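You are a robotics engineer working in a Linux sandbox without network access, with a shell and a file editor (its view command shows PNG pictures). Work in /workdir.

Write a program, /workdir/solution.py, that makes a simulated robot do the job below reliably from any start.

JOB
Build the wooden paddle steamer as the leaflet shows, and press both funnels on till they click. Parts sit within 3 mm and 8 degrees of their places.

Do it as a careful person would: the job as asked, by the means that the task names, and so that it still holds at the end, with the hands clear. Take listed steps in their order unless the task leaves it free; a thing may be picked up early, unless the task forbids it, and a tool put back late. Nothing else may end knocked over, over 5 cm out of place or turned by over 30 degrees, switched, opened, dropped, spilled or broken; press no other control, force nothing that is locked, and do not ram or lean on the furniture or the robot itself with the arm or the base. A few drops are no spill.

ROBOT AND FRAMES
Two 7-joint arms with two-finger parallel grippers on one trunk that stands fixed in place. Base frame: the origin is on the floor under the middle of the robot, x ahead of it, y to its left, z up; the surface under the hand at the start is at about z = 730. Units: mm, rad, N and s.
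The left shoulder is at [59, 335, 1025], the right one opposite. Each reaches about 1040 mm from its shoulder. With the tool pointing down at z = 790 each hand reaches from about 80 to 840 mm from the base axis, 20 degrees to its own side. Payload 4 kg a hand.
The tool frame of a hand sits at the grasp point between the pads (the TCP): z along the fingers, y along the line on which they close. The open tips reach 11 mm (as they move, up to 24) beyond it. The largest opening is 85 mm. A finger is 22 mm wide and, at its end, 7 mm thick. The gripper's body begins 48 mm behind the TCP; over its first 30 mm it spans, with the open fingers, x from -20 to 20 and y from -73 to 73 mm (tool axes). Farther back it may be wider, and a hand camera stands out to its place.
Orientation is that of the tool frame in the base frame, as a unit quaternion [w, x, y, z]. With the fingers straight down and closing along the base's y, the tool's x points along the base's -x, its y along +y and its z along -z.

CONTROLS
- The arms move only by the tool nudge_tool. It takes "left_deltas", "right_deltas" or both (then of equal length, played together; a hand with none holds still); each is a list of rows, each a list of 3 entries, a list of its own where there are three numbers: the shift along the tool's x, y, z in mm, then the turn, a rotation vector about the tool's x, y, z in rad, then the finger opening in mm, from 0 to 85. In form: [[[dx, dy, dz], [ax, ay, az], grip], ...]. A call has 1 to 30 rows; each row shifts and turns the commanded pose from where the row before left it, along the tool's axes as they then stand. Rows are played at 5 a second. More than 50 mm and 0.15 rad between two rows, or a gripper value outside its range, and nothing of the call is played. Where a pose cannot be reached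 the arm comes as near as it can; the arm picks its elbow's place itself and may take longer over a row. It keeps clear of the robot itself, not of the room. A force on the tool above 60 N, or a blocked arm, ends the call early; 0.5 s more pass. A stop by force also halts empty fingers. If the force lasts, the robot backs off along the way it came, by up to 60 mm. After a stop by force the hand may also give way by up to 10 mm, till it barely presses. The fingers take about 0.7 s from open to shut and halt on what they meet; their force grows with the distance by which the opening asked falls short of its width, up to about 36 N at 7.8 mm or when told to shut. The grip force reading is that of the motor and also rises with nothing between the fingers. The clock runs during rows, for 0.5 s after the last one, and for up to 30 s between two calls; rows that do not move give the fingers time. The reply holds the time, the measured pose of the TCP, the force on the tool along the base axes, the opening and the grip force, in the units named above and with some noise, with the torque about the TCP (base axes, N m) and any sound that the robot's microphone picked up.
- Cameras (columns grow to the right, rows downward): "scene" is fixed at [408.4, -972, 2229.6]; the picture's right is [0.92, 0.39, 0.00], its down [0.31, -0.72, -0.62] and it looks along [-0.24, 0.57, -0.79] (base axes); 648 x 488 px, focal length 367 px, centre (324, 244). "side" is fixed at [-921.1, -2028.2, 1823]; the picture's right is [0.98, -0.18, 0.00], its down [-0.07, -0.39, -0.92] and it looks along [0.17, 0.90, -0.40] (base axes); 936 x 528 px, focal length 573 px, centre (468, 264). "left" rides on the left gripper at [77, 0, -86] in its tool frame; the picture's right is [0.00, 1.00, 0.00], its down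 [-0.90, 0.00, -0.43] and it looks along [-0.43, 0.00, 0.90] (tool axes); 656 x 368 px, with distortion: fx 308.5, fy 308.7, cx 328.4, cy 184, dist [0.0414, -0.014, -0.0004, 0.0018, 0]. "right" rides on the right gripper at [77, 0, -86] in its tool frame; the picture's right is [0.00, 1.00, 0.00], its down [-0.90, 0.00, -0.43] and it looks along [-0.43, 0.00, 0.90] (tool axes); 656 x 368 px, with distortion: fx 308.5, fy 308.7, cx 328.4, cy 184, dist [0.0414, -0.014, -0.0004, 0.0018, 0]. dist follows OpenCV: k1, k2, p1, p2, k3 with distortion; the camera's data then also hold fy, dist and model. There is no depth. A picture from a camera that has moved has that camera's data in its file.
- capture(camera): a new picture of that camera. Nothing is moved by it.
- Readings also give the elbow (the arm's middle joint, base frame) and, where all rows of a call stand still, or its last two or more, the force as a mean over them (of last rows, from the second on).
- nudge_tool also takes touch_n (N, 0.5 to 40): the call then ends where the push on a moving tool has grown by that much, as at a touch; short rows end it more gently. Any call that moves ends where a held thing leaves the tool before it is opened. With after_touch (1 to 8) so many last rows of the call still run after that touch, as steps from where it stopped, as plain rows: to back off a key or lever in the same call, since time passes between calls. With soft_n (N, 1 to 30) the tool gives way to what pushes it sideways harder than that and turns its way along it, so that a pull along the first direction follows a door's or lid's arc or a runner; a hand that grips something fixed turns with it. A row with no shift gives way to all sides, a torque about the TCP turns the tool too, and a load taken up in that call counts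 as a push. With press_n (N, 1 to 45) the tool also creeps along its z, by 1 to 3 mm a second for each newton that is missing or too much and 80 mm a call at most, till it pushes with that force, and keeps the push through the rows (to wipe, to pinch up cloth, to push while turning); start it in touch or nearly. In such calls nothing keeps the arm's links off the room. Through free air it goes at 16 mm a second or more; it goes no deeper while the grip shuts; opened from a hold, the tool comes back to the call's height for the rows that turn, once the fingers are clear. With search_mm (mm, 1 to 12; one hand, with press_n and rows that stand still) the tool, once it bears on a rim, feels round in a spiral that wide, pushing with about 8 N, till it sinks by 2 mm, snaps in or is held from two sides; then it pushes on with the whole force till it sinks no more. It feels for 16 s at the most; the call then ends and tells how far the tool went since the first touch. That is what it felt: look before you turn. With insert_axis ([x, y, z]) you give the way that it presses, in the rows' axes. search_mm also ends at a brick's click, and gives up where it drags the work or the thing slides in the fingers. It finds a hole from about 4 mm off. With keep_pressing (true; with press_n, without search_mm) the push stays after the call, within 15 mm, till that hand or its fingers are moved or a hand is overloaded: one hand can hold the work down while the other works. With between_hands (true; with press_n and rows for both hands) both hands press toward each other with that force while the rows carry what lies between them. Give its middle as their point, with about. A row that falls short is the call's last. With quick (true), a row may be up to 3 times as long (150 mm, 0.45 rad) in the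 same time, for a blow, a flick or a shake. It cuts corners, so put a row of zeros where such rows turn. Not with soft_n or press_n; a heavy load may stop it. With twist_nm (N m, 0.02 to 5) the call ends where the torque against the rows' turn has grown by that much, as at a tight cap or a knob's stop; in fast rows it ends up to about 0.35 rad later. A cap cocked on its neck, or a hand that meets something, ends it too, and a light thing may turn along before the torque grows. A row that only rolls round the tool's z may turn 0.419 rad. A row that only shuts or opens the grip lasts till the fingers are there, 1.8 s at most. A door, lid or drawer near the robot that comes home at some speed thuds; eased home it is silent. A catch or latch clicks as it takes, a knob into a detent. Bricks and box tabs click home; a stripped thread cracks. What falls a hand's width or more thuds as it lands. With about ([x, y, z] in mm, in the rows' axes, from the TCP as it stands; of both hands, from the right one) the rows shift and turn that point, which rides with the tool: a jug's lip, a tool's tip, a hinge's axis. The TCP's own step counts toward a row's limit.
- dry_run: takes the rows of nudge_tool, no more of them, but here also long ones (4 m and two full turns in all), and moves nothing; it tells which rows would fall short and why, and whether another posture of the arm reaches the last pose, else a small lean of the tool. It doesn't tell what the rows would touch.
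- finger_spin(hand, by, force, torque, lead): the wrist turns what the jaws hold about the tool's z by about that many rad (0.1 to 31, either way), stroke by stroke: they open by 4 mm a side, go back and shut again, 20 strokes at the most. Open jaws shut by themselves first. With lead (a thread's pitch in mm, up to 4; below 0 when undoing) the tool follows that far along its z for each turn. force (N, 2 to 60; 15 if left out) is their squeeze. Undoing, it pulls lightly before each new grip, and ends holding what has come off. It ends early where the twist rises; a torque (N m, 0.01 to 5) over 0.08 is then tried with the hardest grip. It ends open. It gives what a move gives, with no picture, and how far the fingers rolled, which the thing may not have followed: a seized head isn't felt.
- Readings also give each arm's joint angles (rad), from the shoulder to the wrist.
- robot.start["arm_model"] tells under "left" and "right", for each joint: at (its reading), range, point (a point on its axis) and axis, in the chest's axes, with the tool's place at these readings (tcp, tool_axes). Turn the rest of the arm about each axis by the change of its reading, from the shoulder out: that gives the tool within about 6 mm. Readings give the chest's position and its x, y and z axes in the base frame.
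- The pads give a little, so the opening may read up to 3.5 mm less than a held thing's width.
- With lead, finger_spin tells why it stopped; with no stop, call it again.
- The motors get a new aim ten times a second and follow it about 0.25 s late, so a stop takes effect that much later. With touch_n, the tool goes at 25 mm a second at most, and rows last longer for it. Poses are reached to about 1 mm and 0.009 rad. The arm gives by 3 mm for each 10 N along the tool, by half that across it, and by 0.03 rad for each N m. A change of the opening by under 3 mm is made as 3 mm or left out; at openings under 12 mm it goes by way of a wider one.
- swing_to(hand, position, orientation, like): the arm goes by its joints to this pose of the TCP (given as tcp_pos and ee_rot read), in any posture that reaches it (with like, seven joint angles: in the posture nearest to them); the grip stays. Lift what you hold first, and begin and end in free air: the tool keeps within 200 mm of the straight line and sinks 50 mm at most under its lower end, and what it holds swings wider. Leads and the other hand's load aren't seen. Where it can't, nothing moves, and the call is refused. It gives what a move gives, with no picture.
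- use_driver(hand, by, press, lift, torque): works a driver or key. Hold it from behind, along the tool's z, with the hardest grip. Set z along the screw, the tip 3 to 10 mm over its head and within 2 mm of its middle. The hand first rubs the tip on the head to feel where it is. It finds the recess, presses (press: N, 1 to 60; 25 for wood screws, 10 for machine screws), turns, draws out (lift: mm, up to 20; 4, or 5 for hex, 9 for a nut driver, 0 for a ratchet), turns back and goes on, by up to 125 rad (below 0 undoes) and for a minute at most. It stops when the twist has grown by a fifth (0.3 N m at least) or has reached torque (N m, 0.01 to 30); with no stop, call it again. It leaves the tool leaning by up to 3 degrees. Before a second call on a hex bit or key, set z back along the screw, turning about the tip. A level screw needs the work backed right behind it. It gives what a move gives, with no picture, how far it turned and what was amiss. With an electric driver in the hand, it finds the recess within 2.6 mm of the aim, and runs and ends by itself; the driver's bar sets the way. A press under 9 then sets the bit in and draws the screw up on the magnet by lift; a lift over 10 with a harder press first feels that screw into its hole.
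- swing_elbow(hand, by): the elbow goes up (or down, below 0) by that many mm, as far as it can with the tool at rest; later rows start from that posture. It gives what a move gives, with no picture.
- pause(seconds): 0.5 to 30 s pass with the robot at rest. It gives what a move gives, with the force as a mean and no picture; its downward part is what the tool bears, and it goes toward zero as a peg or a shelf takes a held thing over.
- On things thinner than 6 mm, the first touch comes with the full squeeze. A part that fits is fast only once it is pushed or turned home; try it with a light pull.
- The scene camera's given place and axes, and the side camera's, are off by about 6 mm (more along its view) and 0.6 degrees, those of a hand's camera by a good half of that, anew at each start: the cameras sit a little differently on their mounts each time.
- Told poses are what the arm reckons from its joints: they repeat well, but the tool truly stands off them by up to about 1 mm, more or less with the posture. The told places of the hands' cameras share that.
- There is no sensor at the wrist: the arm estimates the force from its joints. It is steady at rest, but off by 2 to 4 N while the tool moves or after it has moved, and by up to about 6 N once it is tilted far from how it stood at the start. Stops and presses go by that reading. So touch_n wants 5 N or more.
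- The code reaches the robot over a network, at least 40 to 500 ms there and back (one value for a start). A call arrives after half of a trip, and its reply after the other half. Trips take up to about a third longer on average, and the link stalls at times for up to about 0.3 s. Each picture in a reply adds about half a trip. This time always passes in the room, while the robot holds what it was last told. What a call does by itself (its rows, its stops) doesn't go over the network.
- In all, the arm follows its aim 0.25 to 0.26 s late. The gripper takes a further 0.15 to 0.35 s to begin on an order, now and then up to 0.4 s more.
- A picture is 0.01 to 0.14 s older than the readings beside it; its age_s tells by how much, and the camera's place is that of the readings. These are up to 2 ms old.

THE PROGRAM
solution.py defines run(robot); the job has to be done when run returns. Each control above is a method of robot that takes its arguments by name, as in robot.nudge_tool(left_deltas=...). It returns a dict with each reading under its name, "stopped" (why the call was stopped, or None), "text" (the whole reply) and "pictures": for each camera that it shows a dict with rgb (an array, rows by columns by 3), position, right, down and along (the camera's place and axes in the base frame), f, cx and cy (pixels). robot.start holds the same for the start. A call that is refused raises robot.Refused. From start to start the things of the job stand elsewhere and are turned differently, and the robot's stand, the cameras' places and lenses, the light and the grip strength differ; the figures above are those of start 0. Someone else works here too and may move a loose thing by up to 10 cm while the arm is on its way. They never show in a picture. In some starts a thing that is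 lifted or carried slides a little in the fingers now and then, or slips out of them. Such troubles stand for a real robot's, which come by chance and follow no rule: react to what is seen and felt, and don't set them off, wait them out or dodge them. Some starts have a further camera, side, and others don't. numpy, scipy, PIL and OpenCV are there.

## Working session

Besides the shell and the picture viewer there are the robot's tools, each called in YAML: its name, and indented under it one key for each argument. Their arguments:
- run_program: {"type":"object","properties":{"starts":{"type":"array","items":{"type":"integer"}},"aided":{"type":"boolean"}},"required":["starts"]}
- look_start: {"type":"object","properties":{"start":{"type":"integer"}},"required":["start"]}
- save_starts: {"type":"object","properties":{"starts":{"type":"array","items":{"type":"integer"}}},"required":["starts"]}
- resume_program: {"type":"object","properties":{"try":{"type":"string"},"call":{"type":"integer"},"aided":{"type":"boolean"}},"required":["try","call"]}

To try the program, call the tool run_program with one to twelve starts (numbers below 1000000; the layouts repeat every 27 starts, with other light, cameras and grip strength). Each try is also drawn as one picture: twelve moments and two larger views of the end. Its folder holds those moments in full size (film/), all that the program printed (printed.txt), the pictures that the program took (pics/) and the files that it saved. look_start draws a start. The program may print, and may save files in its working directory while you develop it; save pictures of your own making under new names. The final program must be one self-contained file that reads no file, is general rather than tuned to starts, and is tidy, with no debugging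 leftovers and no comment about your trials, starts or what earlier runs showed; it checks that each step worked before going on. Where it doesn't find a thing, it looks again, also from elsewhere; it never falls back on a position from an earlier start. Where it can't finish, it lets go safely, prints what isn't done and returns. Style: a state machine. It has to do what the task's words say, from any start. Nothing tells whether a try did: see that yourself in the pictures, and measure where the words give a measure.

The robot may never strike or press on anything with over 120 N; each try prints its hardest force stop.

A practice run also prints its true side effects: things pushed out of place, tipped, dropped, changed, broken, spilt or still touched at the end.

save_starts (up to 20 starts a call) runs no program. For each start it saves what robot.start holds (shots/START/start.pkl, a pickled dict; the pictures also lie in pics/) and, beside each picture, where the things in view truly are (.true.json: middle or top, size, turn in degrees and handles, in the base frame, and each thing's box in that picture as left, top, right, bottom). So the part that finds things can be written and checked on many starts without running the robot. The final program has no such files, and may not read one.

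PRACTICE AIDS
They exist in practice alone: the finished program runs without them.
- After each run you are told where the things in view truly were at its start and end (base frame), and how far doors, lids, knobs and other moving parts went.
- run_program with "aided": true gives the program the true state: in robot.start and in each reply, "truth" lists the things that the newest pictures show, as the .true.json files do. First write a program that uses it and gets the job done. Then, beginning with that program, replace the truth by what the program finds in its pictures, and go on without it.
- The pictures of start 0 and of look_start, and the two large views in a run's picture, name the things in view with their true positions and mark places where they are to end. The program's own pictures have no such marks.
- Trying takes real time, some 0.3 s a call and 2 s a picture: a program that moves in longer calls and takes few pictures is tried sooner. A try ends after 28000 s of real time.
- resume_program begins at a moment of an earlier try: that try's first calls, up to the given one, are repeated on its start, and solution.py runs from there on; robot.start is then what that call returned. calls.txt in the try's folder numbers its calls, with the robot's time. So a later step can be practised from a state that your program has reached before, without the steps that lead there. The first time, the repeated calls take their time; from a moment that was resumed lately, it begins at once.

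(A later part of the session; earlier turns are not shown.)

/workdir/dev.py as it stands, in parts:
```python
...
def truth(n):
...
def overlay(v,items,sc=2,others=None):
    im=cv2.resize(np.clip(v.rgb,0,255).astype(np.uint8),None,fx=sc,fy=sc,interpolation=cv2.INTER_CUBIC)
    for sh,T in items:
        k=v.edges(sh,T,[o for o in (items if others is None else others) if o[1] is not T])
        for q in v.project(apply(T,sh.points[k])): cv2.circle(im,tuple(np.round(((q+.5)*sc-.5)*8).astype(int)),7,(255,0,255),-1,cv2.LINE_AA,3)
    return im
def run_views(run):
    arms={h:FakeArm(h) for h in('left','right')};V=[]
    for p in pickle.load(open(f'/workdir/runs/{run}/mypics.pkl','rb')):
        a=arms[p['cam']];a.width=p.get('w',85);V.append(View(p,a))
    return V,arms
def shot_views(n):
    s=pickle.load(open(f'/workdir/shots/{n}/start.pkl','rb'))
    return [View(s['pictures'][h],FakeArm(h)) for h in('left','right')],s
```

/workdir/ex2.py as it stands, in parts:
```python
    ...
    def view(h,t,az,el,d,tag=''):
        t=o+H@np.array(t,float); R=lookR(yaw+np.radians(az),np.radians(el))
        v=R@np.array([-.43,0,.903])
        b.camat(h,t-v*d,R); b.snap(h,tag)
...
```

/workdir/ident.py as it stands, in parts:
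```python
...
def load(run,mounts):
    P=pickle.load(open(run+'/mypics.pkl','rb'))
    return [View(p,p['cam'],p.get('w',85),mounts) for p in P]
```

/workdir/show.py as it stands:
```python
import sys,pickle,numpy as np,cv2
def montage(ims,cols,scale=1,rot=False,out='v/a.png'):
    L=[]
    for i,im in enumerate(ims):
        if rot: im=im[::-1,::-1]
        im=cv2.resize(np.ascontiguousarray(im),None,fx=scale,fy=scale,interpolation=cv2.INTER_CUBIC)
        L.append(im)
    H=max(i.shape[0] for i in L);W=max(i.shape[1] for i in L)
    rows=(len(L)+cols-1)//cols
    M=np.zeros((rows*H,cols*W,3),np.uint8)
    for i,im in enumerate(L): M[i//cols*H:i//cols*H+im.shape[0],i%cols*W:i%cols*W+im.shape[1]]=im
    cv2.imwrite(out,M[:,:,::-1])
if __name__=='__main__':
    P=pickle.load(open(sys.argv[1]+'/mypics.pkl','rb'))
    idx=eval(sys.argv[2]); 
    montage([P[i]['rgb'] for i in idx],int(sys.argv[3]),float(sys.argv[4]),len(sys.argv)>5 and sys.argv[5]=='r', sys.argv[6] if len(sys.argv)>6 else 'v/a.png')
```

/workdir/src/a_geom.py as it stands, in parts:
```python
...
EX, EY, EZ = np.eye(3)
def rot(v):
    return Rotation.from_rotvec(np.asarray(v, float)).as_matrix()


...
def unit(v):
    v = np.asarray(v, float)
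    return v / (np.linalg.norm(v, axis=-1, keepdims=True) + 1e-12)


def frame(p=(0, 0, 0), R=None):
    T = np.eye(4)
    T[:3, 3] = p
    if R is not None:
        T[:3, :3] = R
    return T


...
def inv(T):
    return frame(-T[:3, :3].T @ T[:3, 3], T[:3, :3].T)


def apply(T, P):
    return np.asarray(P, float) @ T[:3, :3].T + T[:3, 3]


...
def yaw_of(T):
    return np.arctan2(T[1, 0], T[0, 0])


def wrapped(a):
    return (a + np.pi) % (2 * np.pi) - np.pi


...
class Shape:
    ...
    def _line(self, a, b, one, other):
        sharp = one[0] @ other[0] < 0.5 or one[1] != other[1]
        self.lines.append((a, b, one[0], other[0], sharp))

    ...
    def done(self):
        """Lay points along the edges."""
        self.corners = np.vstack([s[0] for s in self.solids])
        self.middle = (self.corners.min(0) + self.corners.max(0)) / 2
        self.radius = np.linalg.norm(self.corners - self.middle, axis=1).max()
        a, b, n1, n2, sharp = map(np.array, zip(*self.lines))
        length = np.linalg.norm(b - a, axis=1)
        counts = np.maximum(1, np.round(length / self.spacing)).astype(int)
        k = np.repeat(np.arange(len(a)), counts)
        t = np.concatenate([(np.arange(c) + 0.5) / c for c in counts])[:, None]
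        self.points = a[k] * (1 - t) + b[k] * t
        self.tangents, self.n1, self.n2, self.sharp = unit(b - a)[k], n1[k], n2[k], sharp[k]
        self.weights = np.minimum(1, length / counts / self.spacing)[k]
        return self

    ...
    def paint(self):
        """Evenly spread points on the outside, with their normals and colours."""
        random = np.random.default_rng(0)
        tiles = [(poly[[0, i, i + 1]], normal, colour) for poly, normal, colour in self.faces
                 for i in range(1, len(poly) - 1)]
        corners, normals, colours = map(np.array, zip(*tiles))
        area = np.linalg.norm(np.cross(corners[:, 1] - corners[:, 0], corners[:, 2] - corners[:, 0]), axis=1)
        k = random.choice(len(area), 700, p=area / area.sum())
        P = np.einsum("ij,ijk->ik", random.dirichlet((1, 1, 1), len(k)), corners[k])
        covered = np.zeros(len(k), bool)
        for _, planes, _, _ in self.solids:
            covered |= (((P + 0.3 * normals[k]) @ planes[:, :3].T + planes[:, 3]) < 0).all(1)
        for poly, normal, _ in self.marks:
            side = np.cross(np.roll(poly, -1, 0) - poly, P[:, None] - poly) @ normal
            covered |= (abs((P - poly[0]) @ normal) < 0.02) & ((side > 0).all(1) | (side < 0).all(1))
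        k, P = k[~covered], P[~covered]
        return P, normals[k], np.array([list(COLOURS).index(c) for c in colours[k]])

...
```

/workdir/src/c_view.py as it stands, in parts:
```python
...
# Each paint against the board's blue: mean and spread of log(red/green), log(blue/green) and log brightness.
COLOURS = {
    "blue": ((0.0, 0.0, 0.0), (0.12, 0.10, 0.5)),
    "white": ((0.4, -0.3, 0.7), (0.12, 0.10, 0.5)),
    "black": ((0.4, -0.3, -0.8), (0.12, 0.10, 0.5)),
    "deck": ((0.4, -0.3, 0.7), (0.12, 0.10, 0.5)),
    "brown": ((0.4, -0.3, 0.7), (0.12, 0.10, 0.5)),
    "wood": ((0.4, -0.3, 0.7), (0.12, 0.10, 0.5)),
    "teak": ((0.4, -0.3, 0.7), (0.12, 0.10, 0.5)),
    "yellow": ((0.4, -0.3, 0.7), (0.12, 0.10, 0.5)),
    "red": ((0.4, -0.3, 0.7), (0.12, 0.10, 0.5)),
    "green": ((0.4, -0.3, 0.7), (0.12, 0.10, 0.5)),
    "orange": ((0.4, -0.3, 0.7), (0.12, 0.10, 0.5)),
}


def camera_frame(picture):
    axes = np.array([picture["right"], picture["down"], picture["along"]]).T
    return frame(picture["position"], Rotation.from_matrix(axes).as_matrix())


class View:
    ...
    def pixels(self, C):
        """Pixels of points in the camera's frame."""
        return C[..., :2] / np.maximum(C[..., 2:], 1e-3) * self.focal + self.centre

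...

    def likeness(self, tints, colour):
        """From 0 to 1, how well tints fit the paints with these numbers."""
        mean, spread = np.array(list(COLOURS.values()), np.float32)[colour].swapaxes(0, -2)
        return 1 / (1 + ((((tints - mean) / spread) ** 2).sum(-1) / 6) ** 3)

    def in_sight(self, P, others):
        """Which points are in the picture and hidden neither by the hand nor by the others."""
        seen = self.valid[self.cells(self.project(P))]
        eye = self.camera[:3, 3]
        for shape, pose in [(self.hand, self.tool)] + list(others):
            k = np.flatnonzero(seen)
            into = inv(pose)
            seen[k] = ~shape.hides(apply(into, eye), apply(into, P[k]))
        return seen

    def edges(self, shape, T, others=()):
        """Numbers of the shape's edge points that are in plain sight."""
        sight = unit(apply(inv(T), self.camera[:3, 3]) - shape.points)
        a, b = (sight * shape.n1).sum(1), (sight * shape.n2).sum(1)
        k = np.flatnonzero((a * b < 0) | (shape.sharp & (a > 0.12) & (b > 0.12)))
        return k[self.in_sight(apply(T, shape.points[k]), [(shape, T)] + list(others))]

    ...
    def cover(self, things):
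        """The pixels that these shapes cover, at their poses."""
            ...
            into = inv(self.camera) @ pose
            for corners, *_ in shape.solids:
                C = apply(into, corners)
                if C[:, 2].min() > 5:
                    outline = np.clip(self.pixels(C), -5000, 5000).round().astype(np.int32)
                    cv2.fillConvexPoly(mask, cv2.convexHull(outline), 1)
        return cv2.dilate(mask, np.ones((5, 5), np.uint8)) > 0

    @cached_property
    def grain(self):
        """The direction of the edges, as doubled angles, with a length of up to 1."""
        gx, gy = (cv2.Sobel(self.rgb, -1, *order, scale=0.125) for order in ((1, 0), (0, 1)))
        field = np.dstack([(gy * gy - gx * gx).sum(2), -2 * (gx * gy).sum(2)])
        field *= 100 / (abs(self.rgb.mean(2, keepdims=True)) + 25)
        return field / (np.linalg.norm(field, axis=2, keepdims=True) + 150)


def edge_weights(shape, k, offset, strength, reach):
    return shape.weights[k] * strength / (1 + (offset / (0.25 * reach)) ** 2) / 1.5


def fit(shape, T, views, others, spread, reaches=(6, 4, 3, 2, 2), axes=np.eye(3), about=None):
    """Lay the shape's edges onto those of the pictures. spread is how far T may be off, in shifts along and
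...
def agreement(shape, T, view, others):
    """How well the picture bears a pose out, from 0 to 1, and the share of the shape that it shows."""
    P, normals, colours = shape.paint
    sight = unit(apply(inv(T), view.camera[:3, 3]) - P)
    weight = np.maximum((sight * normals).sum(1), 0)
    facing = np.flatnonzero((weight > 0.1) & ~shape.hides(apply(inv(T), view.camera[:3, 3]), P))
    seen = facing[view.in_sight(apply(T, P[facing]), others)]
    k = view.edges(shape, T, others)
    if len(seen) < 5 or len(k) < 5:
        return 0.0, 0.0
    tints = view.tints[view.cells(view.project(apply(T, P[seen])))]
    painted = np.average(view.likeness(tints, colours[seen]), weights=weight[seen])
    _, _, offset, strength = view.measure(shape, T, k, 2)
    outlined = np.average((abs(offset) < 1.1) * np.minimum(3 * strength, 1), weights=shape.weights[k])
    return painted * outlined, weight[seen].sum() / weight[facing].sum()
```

```bash
cd /workdir; python - <<'E'
import re
s=open('src/c_view.py').read()
a=s.index('COLOURS = {');b=s.index('}',a)+1
s=s[:a]+'''COLOURS = {
    "blue": ((0.0, 0.0, 0.0), (0.07, 0.06, 0.4)),
    "white": ((0.21, -0.23, 0.55), (0.06, 0.06, 0.33)),
    "black": ((0.21, -0.18, -0.75), (0.09, 0.07, 0.42)),
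    "deck": ((0.3, -0.49, 0.5), (0.06, 0.08, 0.28)),
    "brown": ((0.53, -0.43, -0.5), (0.1, 0.08, 0.33)),
    "wood": ((0.48, -0.71, 0.08), (0.08, 0.1, 0.38)),
    "teak": ((0.5, -0.69, 0.08), (0.08, 0.1, 0.4)),
    "yellow": ((0.46, -1.03, -0.05), (0.08, 0.16, 0.38)),
    "red": ((1.05, -0.48, -0.2), (0.25, 0.16, 0.38)),
    "green": ((-0.22, -0.38, -0.05), (0.13, 0.07, 0.48)),
    "orange": ((0.75, -0.8, -0.05), (0.2, 0.12, 0.45)),
}
TINTS, TINT_SPREADS = (np.array(column, np.float32) for column in zip(*COLOURS.values()))


def likeness(tints, colour):
    """From 0 to 1, how well tints fit the paints with these numbers."""
    return 1 / (1 + ((((tints - TINTS[colour]) / TINT_SPREADS[colour]) ** 2).sum(-1) / 6) ** 3)'''+s[b:]
a=s.index('    def likeness');b=s.index('    def in_sight')
s=s[:a]+s[b:]
s=s.replace('view.likeness(','likeness(')
s+='''

def resting(shape, R, x, y, floor):
    """The pose in which the shape, turned by R, has its middle over (x, y) and rests at this height."""
    middle = R @ shape.middle
    return frame((x - middle[0], y - middle[1], floor - (shape.corners @ R[2]).min()), R)


def guesses(view, shape, attitudes, spots, step, taken, count):
    """The poses, out of these attitudes on these spots, that best fit the picture's colours and edges."""
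    camera = view.camera
    into = inv(camera)
    C = apply(into, spots + EZ * min(shape.radius, 25) / 2)
    free = (view.valid & ~view.cover([(view.hand, view.tool)] + taken)).astype(np.float32)
    inside = (C[:, 2] > 40) & (abs(view.pixels(C) - view.centre) < np.array(view.size) / 2 + 30).all(1)
    if not inside.any():
        return []
    spots, C = spots[inside], C[inside]
    blur = max(1.0, 0.45 * step * view.focal[0] / np.median(C[:, 2]))
    P, normals, colours = (a[:90] for a in shape.paint)
    used, colours = np.unique(colours, return_inverse=True)
    painted = np.stack([cv2.GaussianBlur(likeness(view.tints, c) * free, (0, 0), blur) for c in used], -1)
    grain = cv2.GaussianBlur(view.grain * free[..., None], (0, 0), blur) * (0.5 + blur)
    reach = int(0.3 * min(shape.radius, 60) * view.focal[0] / np.median(C[:, 2])) * 2 + 1
    spots = spots[cv2.dilate(painted.max(2), np.ones((reach, reach)))[view.cells(view.pixels(C))] > 0.4]
    if not len(spots):
        return []
    k = np.random.default_rng(0).permutation(np.flatnonzero(~shape.buried))
    k = np.r_[k[shape.sharp[k]][:110], k[~shape.sharp[k]][:110]]
    share = np.where(shape.sharp[k], shape.weights[shape.sharp].sum() / max(shape.sharp[k].sum(), 1),
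                     shape.weights[~shape.sharp].sum() / max((~shape.sharp[k]).sum(), 1)).astype(np.float32)
    origins = apply(into, spots).astype(np.float32)
    scores = np.zeros((len(attitudes), len(spots)))
    for i, R in enumerate(attitudes):
        pose = frame(R=into[:3, :3]) @ resting(shape, R, 0, 0, 0)

        def turned(vectors):
            return (vectors @ pose[:3, :3].T).astype(np.float32)

        def facing(points, directions):
            return -(origins @ turned(directions).T + (points * turned(directions)).sum(1))

        def mean(values, weights, cells):
            seen = free[cells] * weights
            return (values * seen).sum(1) / (0.7 * seen.sum(1) + 0.3 * weights.sum(1) + 1e-6)

        points = apply(pose, P).astype(np.float32)
        cells = view.cells(view.pixels(origins[:, None] + points))
        colour = mean(painted[cells + (colours,)], np.maximum(facing(points, normals), 0), cells)
        points, tangents = apply(pose, shape.points[k]).astype(np.float32), turned(shape.tangents[k])
        a, b = facing(points, shape.n1[k]), facing(points, shape.n2[k])
        C = origins[:, None] + points
        cells = view.cells(view.pixels(C))
        dx, dy = (tangents[:, j] - C[..., j] / C[..., 2] * tangents[:, 2] for j in (0, 1))
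        field = grain[cells]
        along = (field[..., 0] * (dx * dx - dy * dy) + field[..., 1] * 2 * dx * dy) / (dx * dx + dy * dy + 1e-6)
        outline = mean(np.minimum(along, 0.8), share * ((a * b < 0) + 0.5 * (shape.sharp[k] & (a > 0) & (b > 0))), cells)
        scores[i] = colour * (outline + 0.05)
    found = []
    while len(found) < count and scores.max() > 0.03:
        i, j = np.unravel_index(scores.argmax(), scores.shape)
        found.append(resting(shape, attitudes[i], *spots[j]))
        alike = np.array([np.trace(R.T @ attitudes[i]) > 2.8 for R in attitudes])
        distance = np.linalg.norm(spots - spots[j], axis=1)
        scores[np.ix_(alike, distance < 3 * step)] = 0
        scores[:, distance < shape.radius / 2] *= 0.8
    return found
'''
open('src/c_view.py','w').write(s)
s=open('src/a_geom.py').read()
s=s.replace('''    @cached_property
    def surface(self):''','''    @cached_property
    def buried(self):
        """Which edge points lie inside a solid, or in the joint between two."""
        return self.holds(self.points + 0.3 * self.n1) & self.holds(self.points + 0.3 * self.n2)

    def holds(self, P, depth=0.0):
        """Which points lie inside, by more than this depth."""
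        inside = np.zeros(len(P), bool)
        for _, planes, _, _ in self.solids:
            inside |= (P @ planes[:, :3].T + planes[:, 3] < -depth).all(1)
        return inside

    @cached_property
    def surface(self):''')
s=s.replace('''        covered = np.zeros(len(k), bool)
        for _, planes, _, _ in self.solids:
            covered |= (((P + 0.3 * normals[k]) @ planes[:, :3].T + planes[:, 3]) < 0).all(1)
''','''        covered = self.holds(P + 0.3 * normals[k])
''')
open('src/a_geom.py','w').write(s)
E
cat > t3.py <<'E'
from dev import *
def search(kind,v,z,taken,others,count=5):
    sh=kind.shape;step=max(4,sh.radius/9)
    n=1 if not kind.fold else int(np.ceil(2*np.pi/kind.fold/(1.3*step/sh.radius)))
    att=[rot(EZ*a) for a in np.arange(n)*2*np.pi/max(kind.fold,1)/n]
    x,y=np.meshgrid(np.arange(400,1000,step),np.arange(-560,560,step))
    spots=np.c_[x.ravel(),y.ravel(),np.full(x.size,z)]
    t0=time.time();G=guesses(v,sh,att,spots,step,taken,count);t1=time.time();out=[]
    for T in G:
        r=max(4,1.2*step*308/np.linalg.norm(apply(T,sh.middle)-v.camera[:3,3]))
        T,_=fit(sh,T,[v],others,[step,step,2,.01,.01,step/sh.radius],(r,r*.7,max(3,r*.4),max(2.5,r*.25),2,2))
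        out.append((agreement(sh,T,v,others),T))
    return out,t1-t0,time.time()-t1
def test(v,tr,verbose=True):
    fixed=[(k.shape,T) for k,T in tr if k is HULL]
    for kind in(BOARD,HULL,HOLDER,SALOON,SUN_DECK,FUNNEL,WHEELHOUSE,PADDLE_BOX,LIFEBOAT,CAPSTAN,LEAFLET_STAND):
        o=[] if kind in(HULL,) else fixed
        R,a,b=search(kind,v,730 if kind in(BOARD,LEAFLET_STAND) else 739,[] if kind is BOARD else o,o)
        s=''
        for (ag,sh),T in R:
            good=any(k is kind and np.linalg.norm(T[:2,3]-T2[:2,3])<12 and (not k.fold or abs(wrapped((yaw_of(T)-yaw_of(T2))*k.fold))<.3) for k,T2 in tr)
            s+=f" {'*' if good else ' '}{ag:.2f}/{sh:.1f}"
        print(f'{kind.name:13s}{a:.1f} {b:.1f}',s)
if __name__=='__main__':
    V,_=run_views('005_start0');test(V[0],truth(0))
    for n in(4,17):
        V,_=shot_views(n);print(n);test(V[1],truth(n))
E
python t3.py
```

```text
board        0.1 0.1   0.54/0.7  0.19/0.6  0.61/0.5  0.53/0.5  0.04/0.5
hull         0.8 0.3  *0.84/0.9  0.44/1.0  0.04/0.7  0.17/1.0  0.06/0.9
mast holder  1.7 0.1   0.34/1.0  0.44/1.0 *0.69/1.0  0.41/1.0  0.43/0.9
saloon block 1.2 0.1   0.61/1.0 *0.87/1.0  0.31/1.0  0.29/1.0  0.37/1.0
sun deck     2.0 0.1  *0.72/1.0  0.51/1.0  0.21/1.0  0.17/1.0  0.18/0.9
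funnel       0.4 0.1  *0.79/1.0 *0.78/1.0 *0.26/1.0  0.36/1.0  0.15/1.0
wheelhouse   1.0 0.1  *0.88/1.0 *0.88/1.0  0.14/1.0  0.37/1.0  0.16/1.0
paddle box   2.0 0.1  *0.78/1.0 *0.58/1.0 *0.66/1.0  0.41/1.0  0.42/1.0
lifeboat     4.9 0.1  *0.72/1.0  0.23/1.0  0.21/1.0  0.18/1.0  0.26/1.0
capstan      0.1 0.1  *0.70/1.0  0.31/1.0  0.40/1.0  0.24/1.0  0.34/1.0
leaflet      0.1 0.0   0.00/0.0  0.10/0.6  0.00/0.0  0.03/0.7  0.50/0.4
4
board        0.1 0.1   0.35/0.6  0.03/0.7  0.03/0.5  0.26/0.6  0.07/0.3
hull         0.9 0.2   0.27/0.9  0.27/0.6 *0.71/0.8  0.02/0.8  0.03/0.8
mast holder  2.3 0.1   0.35/1.0  0.27/0.9  0.32/1.0  0.26/0.8  0.39/0.8
saloon block 1.2 0.1  *0.94/0.7  0.73/0.8  0.26/0.9  0.34/1.0  0.56/0.4
sun deck     2.9 0.1   0.35/0.7  0.30/0.7  0.28/0.9  0.55/0.7  0.38/0.5
funnel       0.4 0.1  *0.75/1.0  0.23/1.0 *0.45/1.0  0.18/1.0  0.20/1.0
wheelhouse   1.0 0.1  *0.65/1.0  0.30/1.0  0.29/1.0  0.11/1.0  0.26/1.0
paddle box   2.4 0.1  *0.74/1.0  0.24/1.0  0.67/0.2  0.17/1.0  0.32/1.0
lifeboat     6.9 0.1   0.22/0.8  0.52/0.7  0.32/1.0  0.54/0.6  0.23/1.0
capstan      0.1 0.1  *0.72/1.0  0.38/1.0  0.32/1.0  0.32/1.0  0.22/1.0
leaflet      0.1 0.0   0.12/0.2  0.43/0.1  0.00/0.0  0.27/0.1
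17
board        0.1 0.1   0.57/0.5  0.04/0.7  0.13/0.5  0.04/0.6  0.02/0.7
hull         1.2 0.3   0.07/0.9  0.32/0.9  0.09/0.8  0.03/1.0  0.07/1.0
mast holder  2.6 0.1  *0.70/1.0  0.53/0.5  0.19/1.0  0.36/0.6  0.29/1.0
saloon block 1.5 0.1   0.54/1.0 *0.70/1.0  0.31/0.8  0.41/0.4  0.29/1.0
sun deck     3.5 0.1   0.30/1.0  0.22/1.0  0.31/0.7  0.30/1.0  0.33/1.0
funnel       0.7 0.1  *0.67/1.0 *0.65/1.0  0.25/1.0 *0.27/1.0  0.29/1.0
wheelhouse   1.5 0.1  *0.77/1.0  0.43/1.0  0.32/1.0  0.35/1.0  0.18/1.0
paddle box   4.0 0.1  *0.59/1.0 *0.72/0.9  0.67/0.4  0.54/0.6  0.57/0.6
lifeboat     6.8 0.1  *0.67/1.0  0.32/1.0  0.38/1.0  0.39/1.0  0.25/0.9
capstan      0.2 0.1  *0.74/1.0  0.30/1.0  0.28/1.0  0.29/1.0  0.33/1.0
leaflet      0.1 0.0   0.00/0.0  0.08/0.4  0.20/0.2  0.00/0.0  0.11/0.2
```

```bash
cd /workdir; python - <<'E'
s=open('src/c_view.py').read()
s=s.replace('''        return field / (np.linalg.norm(field, axis=2, keepdims=True) + 150)''','''        length = np.linalg.norm(field, axis=2, keepdims=True) + 1e-3
        return field / length * np.clip((np.sqrt(length) - 6) / 14, 0, 1)''')
s=s.replace('''    outlined = np.average((abs(offset) < 1.1) * np.minimum(3 * strength, 1), weights=shape.weights[k])
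''','''    sight = apply(inv(T), view.camera[:3, 3]) - shape.points[k]
    plain = ((sight * shape.n1[k]).sum(1) * (sight * shape.n2[k]).sum(1) < 0) | shape.painted[k]
    outlined = np.average((abs(offset) < 1.0) * strength, weights=shape.weights[k] * (0.2 + plain))
''')
s=s.replace("(0.5 + blur)","(0.6 + 0.7 * blur)")
open('src/c_view.py','w').write(s)
s=open('src/a_geom.py').read()
s=s.replace('''        sharp = one[0] @ other[0] < 0.5 or one[1] != other[1]
        self.lines.append((a, b, one[0], other[0], sharp))''','''        self.lines.append((a, b, one[0], other[0], one[1] != other[1]))''')
s=s.replace('''        a, b, n1, n2, sharp = map(np.array, zip(*self.lines))''','''        a, b, n1, n2, painted = map(np.array, zip(*self.lines))''')
s=s.replace('''        self.tangents, self.n1, self.n2, self.sharp = unit(b - a)[k], n1[k], n2[k], sharp[k]
''','''        self.tangents, self.n1, self.n2, self.painted = unit(b - a)[k], n1[k], n2[k], painted[k]
        self.sharp = self.painted | ((self.n1 * self.n2).sum(1) < 0.5)
''')
open('src/a_geom.py','w').write(s)
E
python t3.py
```

```text
board        0.1 0.1   0.52/0.7  0.14/0.6  0.59/0.5  0.50/0.5  0.03/0.5
hull         0.7 0.3  *0.77/0.9  0.31/1.0  0.05/0.9  0.03/0.7  0.06/0.8
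mast holder  1.8 0.1   0.15/1.0  0.45/1.0 *0.67/1.0  0.39/1.0  0.44/0.9
saloon block 1.1 0.1  *0.92/1.0  0.54/1.0  0.31/1.0  0.27/1.0  0.39/1.0
sun deck     2.0 0.1  *0.65/1.0  0.39/1.0  0.05/1.0  0.01/1.0  0.11/0.4
funnel       0.4 0.1  *0.78/1.0 *0.78/1.0 *0.25/1.0  0.36/1.0 *0.27/1.0
wheelhouse   1.1 0.1  *0.88/1.0 *0.88/1.0  0.10/1.0  0.16/1.0  0.30/1.0
paddle box   2.1 0.1  *0.61/1.0 *0.70/1.0  0.28/1.0  0.26/1.0  0.14/1.0
lifeboat     4.9 0.1  *0.71/1.0  0.14/1.0  0.09/1.0  0.10/1.0  0.19/1.0
capstan      0.1 0.1  *0.57/1.0  0.29/1.0  0.23/1.0  0.20/1.0 *0.16/1.0
leaflet      0.1 0.0   0.00/0.0  0.08/0.6  0.00/0.0  0.00/0.0  0.11/0.8
4
board        0.1 0.1   0.24/0.6  0.27/0.6  0.03/0.7  0.05/0.3  0.02/0.6
hull         0.9 0.3   0.20/0.9 *0.63/0.8  0.24/0.6  0.04/0.8  0.02/0.8
mast holder  2.1 0.1   0.35/1.0  0.20/0.9  0.28/1.0  0.46/0.8  0.23/0.8
saloon block 1.2 0.1  *0.94/0.7  0.69/0.8  0.31/1.0  0.24/0.5  0.19/0.9
sun deck     2.8 0.1   0.38/0.8  0.49/0.7 *0.67/0.9  0.40/0.5  0.38/0.6
funnel       0.5 0.1  *0.74/1.0  0.16/1.0 *0.46/1.0  0.19/1.0  0.17/1.0
wheelhouse   1.1 0.1  *0.62/1.0 *0.35/1.0  0.20/1.0  0.29/1.0  0.10/1.0
paddle box   2.7 0.1  *0.67/1.0  0.21/1.0  0.62/0.2  0.15/1.0  0.27/1.0
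lifeboat     6.9 0.1   0.48/0.7  0.17/0.8  0.55/0.6  0.17/1.0  0.24/1.0
capstan      0.1 0.1  *0.65/1.0  0.29/1.0  0.27/1.0  0.27/1.0  0.14/1.0
leaflet      0.1 0.0   0.06/0.2  0.14/0.1  0.00/0.0  0.09/0.2
17
board        0.1 0.1   0.50/0.5  0.05/0.6  0.04/0.7  0.09/0.5  0.06/0.6
hull         1.2 0.2  *0.65/1.0  0.33/0.9  0.07/0.8  0.08/0.9  0.04/0.8
mast holder  2.6 0.1  *0.63/1.0  0.43/0.5  0.22/1.0  0.32/1.0  0.34/1.0
saloon block 1.5 0.1  *0.80/1.0  0.59/1.0  0.35/0.8  0.29/0.8  0.31/1.0
sun deck     3.4 0.1   0.21/1.0  0.32/0.7  0.16/1.0  0.32/0.8  0.19/1.0
funnel       0.6 0.1  *0.69/1.0 *0.65/1.0  0.23/1.0 *0.24/1.0  0.27/1.0
wheelhouse   1.4 0.1  *0.73/1.0  0.28/1.0  0.37/1.0  0.16/1.0  0.06/0.4
paddle box   4.1 0.1  *0.52/1.0  0.65/0.4 *0.66/0.9  0.53/0.6  0.51/0.6
lifeboat     6.8 0.1  *0.67/1.0  0.20/1.0  0.27/1.0  0.22/0.9  0.26/1.0
capstan      0.2 0.1  *0.67/1.0  0.20/1.0  0.32/1.0  0.19/1.0  0.28/1.0
leaflet      0.1 0.1   0.00/0.0  0.07/0.4  0.19/0.2  0.09/0.2  0.16/0.3
```

```bash
cd /workdir; cat > t4.py <<'E'
from t3 import *
ims=[]
for n,kinds in((4,(LIFEBOAT,HOLDER)),(17,(SUN_DECK,PADDLE_BOX,BOARD))):
    V,_=shot_views(n);v=V[1];tr=truth(n);fixed=[(k.shape,T) for k,T in tr if k is HULL];it=[]
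    for kind in kinds:
        R,a,b=search(kind,v,730 if kind is BOARD else 739,[] if kind is BOARD else fixed,fixed)
        it+=[(kind.shape,T) for (ag,sh),T in R if ag>.3]
    ims.append(overlay(v,it,2,fixed))
montage(ims,1)
E
python t4.py
```

```text
(no output)
```

View /workdir/v/a.png

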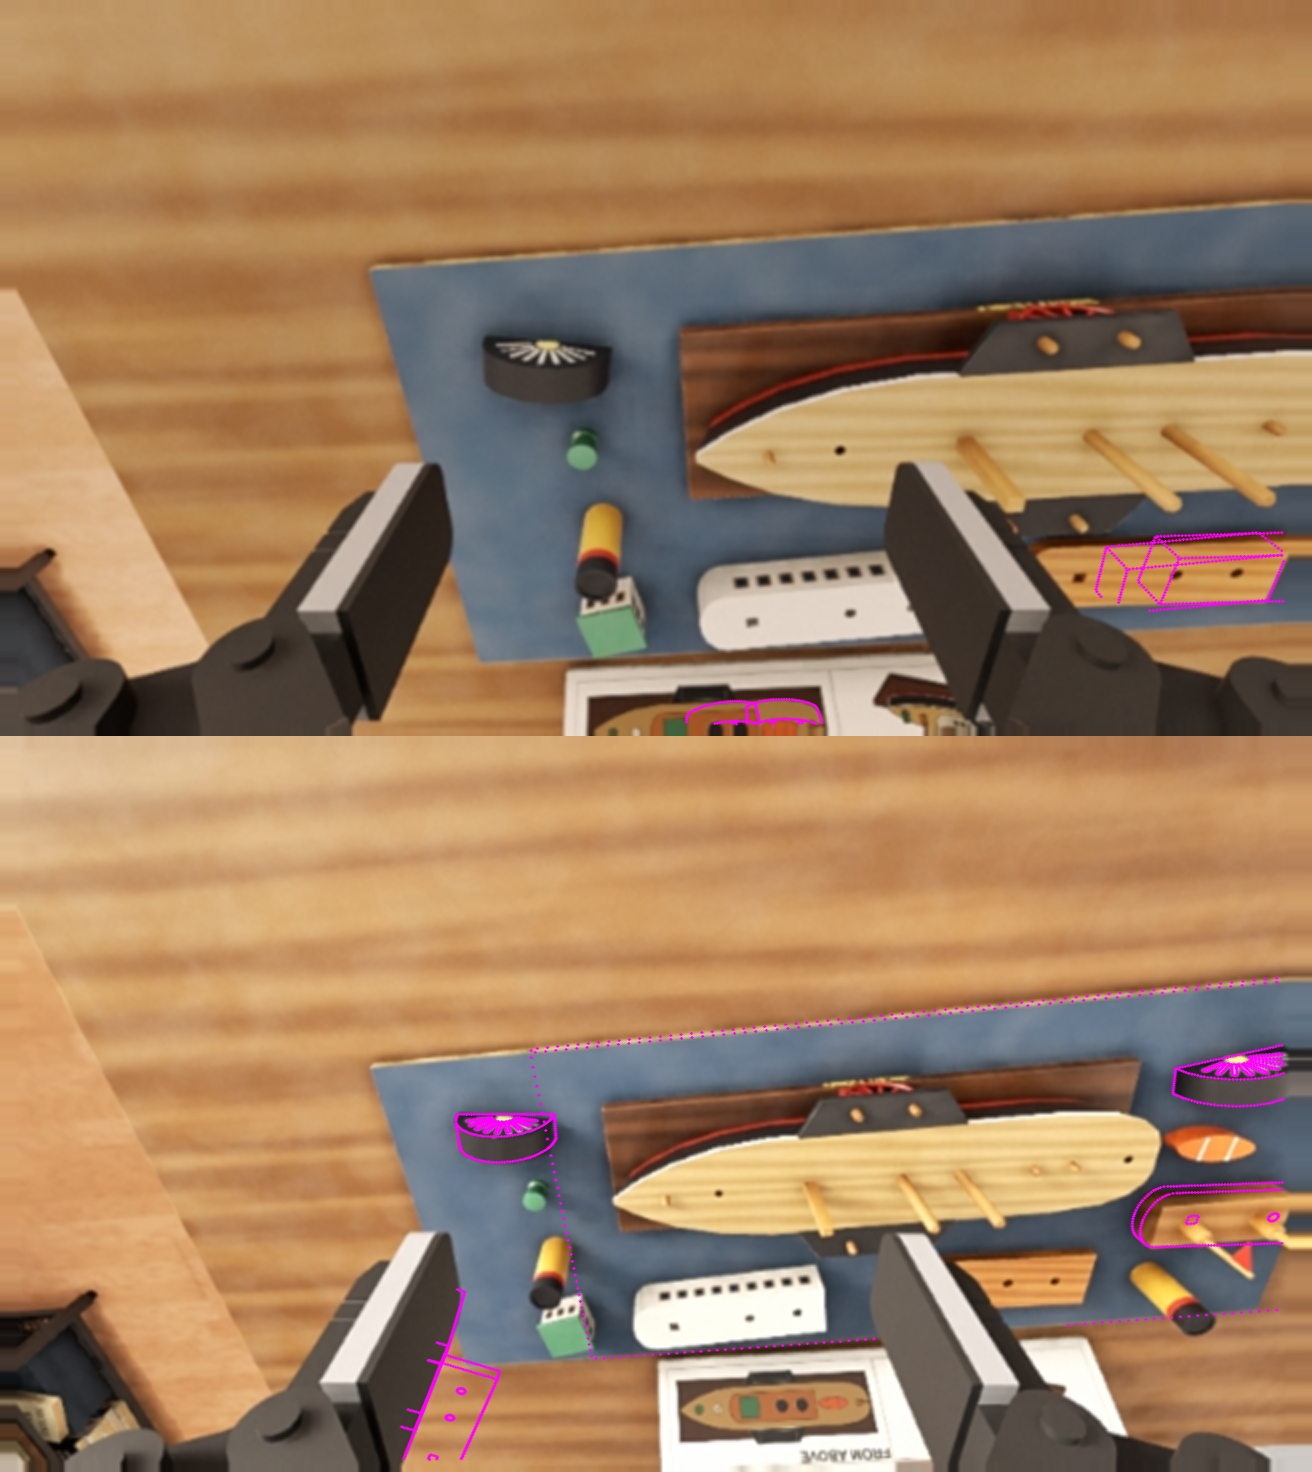

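```bash
cd /workdir; python - <<'E'
import pickle,numpy as np
s=pickle.load(open('shots/0/start.pkl','rb'))
print([k for k in s]);m=s['arm_model'];print(type(m['left']));print(m['left'])
for n in range(27):
    s=pickle.load(open(f'shots/{n}/start.pkl','rb'));print(n,s['left_tcp_pos'],s['left_joint angles'][6],s['right_tcp_pos'],s['right_joint angles'][6],s['chest position'],s['chest axes'][0][1])
E
```

```text
['stopped', 'text', 'time_s', 'left_tcp_pos', 'left_ee_rot', 'left_wrist_force', 'left_moment', 'left_grip_width', 'left_grasp_force', 'left_joint angles', 'left_elbow', 'right_tcp_pos', 'right_ee_rot', 'right_wrist_force', 'right_moment', 'right_grip_width', 'right_grasp_force', 'right_joint angles', 'right_elbow', 'chest position', 'chest axes', 'pictures', 'arm_model']
<class 'dict'>
{'at': [-0.1576, 0.58119, -0.83898, 1.40255, 0.43267, 1.3453, 2.44713], 'range': [[-3.05433, 3.05433], [-2.19911, 2.19911], [-3.05433, 3.05433], [0.03491, 2.53073], [-3.05433, 3.05433], [-2.04204, 2.04204], [-3.05433, 3.05433]], 'point': [[60.0, 330.0, -128.4], [59.2, 335.3, 0.0], [172.2, 359.7, 175.8], [283.0, 373.0, 354.3], [436.1, 238.2, 310.7], [515.4, 172.1, 287.2], [515.6, 171.8, 119.8]], 'axis': [[0.0, 0.0, -1.0], [-0.157, 0.9876, 0.0], [0.5422, 0.0862, 0.8359], [0.5092, 0.7576, -0.4084], [0.7498, -0.6235, -0.2217], [0.6395, 0.7688, 0.0006], [0.0019, -0.0009, -1.0]], 'slides': [False, False, False, False, False, False, False], 'tcp': [515.8, 171.7, -22.3], 'tool_axes': [[-1.0, -0.0006, -0.0019], [-0.0006, 1.0, -0.0009], [0.0019, -0.0009, -1.0]]}
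0 [515.9, 171.9, 1002.4] 2.447 [428.7, -166.7, 1079.0] 2.447 [0.0, -0.0, 1024.9] 0.0004
1 [502.6, 206.2, 1023.6] 2.595 [441.5, -128.8, 1065.5] 2.433 [0.1, -0.1, 1024.6] 0.0005
2 [483.1, 418.5, 1095.7] -2.738 [469.5, -571.6, 1047.6] -2.365 [0.1, -0.1, 1024.6] 0.0001
3 [425.9, 174.9, 1072.5] 2.599 [441.2, -130.4, 1082.5] 2.471 [0.1, 0.0, 1024.8] 0.0
4 [479.3, 256.6, 1074.3] 2.447 [511.8, -183.3, 995.8] 2.464 [0.1, -0.0, 1024.9] 0.0001
5 [518.0, 163.7, 1027.5] 2.477 [413.2, -202.0, 1099.7] 2.433 [0.1, 0.2, 1024.8] 0.0
6 [467.2, 417.7, 1046.6] -2.45 [474.1, -563.3, 1093.5] -2.402 [0.2, -0.0, 1024.7] -0.0004
7 [423.7, 178.3, 1080.6] 2.58 [412.9, -201.2, 1077.9] 2.522 [-0.1, 0.0, 1024.8] 0.0
8 [516.3, 303.7, 996.9] 2.735 [430.3, -162.5, 1069.0] 2.515 [-0.1, 0.0, 1024.8] 0.0
9 [516.5, 313.6, 1049.7] 2.456 [449.7, -96.7, 1059.3] 2.461 [-0.1, -0.1, 1024.8] 0.0002
10 [461.3, 288.5, 1084.6] 2.618 [530.8, -116.8, 997.7] 2.508 [0.1, 0.2, 1024.9] 0.0
11 [476.4, 335.3, 1029.7] 2.491 [376.2, -19.4, 1003.9] 2.363 [0.1, 0.0, 1024.7] -0.0005
12 [412.2, 205.0, 1090.9] 2.37 [493.1, -230.0, 996.8] 2.358 [-0.1, -0.1, 1024.7] 0.0004
13 [463.8, 284.2, 1047.8] 2.382 [374.8, -36.8, 1036.9] 2.349 [-0.0, 0.0, 1024.7] 0.0002
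14 [497.6, 219.1, 1018.7] 2.616 [478.8, -257.0, 1033.0] 2.475 [-0.0, 0.1, 1024.8] 0.0002
15 [480.8, 253.1, 1061.4] 2.433 [518.2, -164.9, 1031.2] 2.492 [0.0, 0.0, 1024.8] 0.0
16 [465.6, 279.4, 1054.6] 2.375 [374.3, -37.4, 1027.8] 2.361 [0.0, -0.1, 1024.8] 0.0
17 [457.4, 364.2, 1029.2] 2.676 [451.6, -85.8, 1094.0] 2.478 [-0.0, 0.1, 1024.8] 0.0
18 [516.8, 445.7, 1036.2] -2.513 [373.3, -47.5, 1093.7] 2.403 [0.1, -0.1, 1025.0] -0.0003
19 [507.6, 194.0, 1048.1] 2.484 [507.2, -197.6, 1012.3] 2.487 [0.1, -0.0, 1024.8] 0.0004
20 [477.4, 259.4, 1074.3] 2.396 [439.5, -135.0, 1090.4] 2.47 [-0.0, 0.1, 1025.0] 0.0
21 [448.4, 308.2, 1063.7] 2.285 [443.2, -121.9, 1076.0] 2.466 [0.1, 0.1, 1024.8] 0.0
22 [494.8, 225.4, 1047.5] 2.609 [485.5, -243.9, 1056.1] 2.503 [0.0, -0.0, 1024.8] 0.0005
23 [428.3, 334.2, 1102.0] 2.344 [462.2, -583.3, 1084.6] -2.335 [0.0, -0.1, 1024.6] 0.0
24 [516.7, 354.2, 1017.0] -2.646 [436.1, -143.9, 1049.1] 2.47 [-0.1, 0.1, 1024.8] 0.0001
25 [507.0, 195.0, 998.1] 2.463 [441.9, -126.8, 1090.9] 2.45 [-0.0, 0.1, 1025.0] 0.0
26 [495.6, 224.0, 1000.8] 2.627 [509.6, -188.8, 1014.6] 2.524 [0.0, -0.0, 1024.8] -0.0004
```

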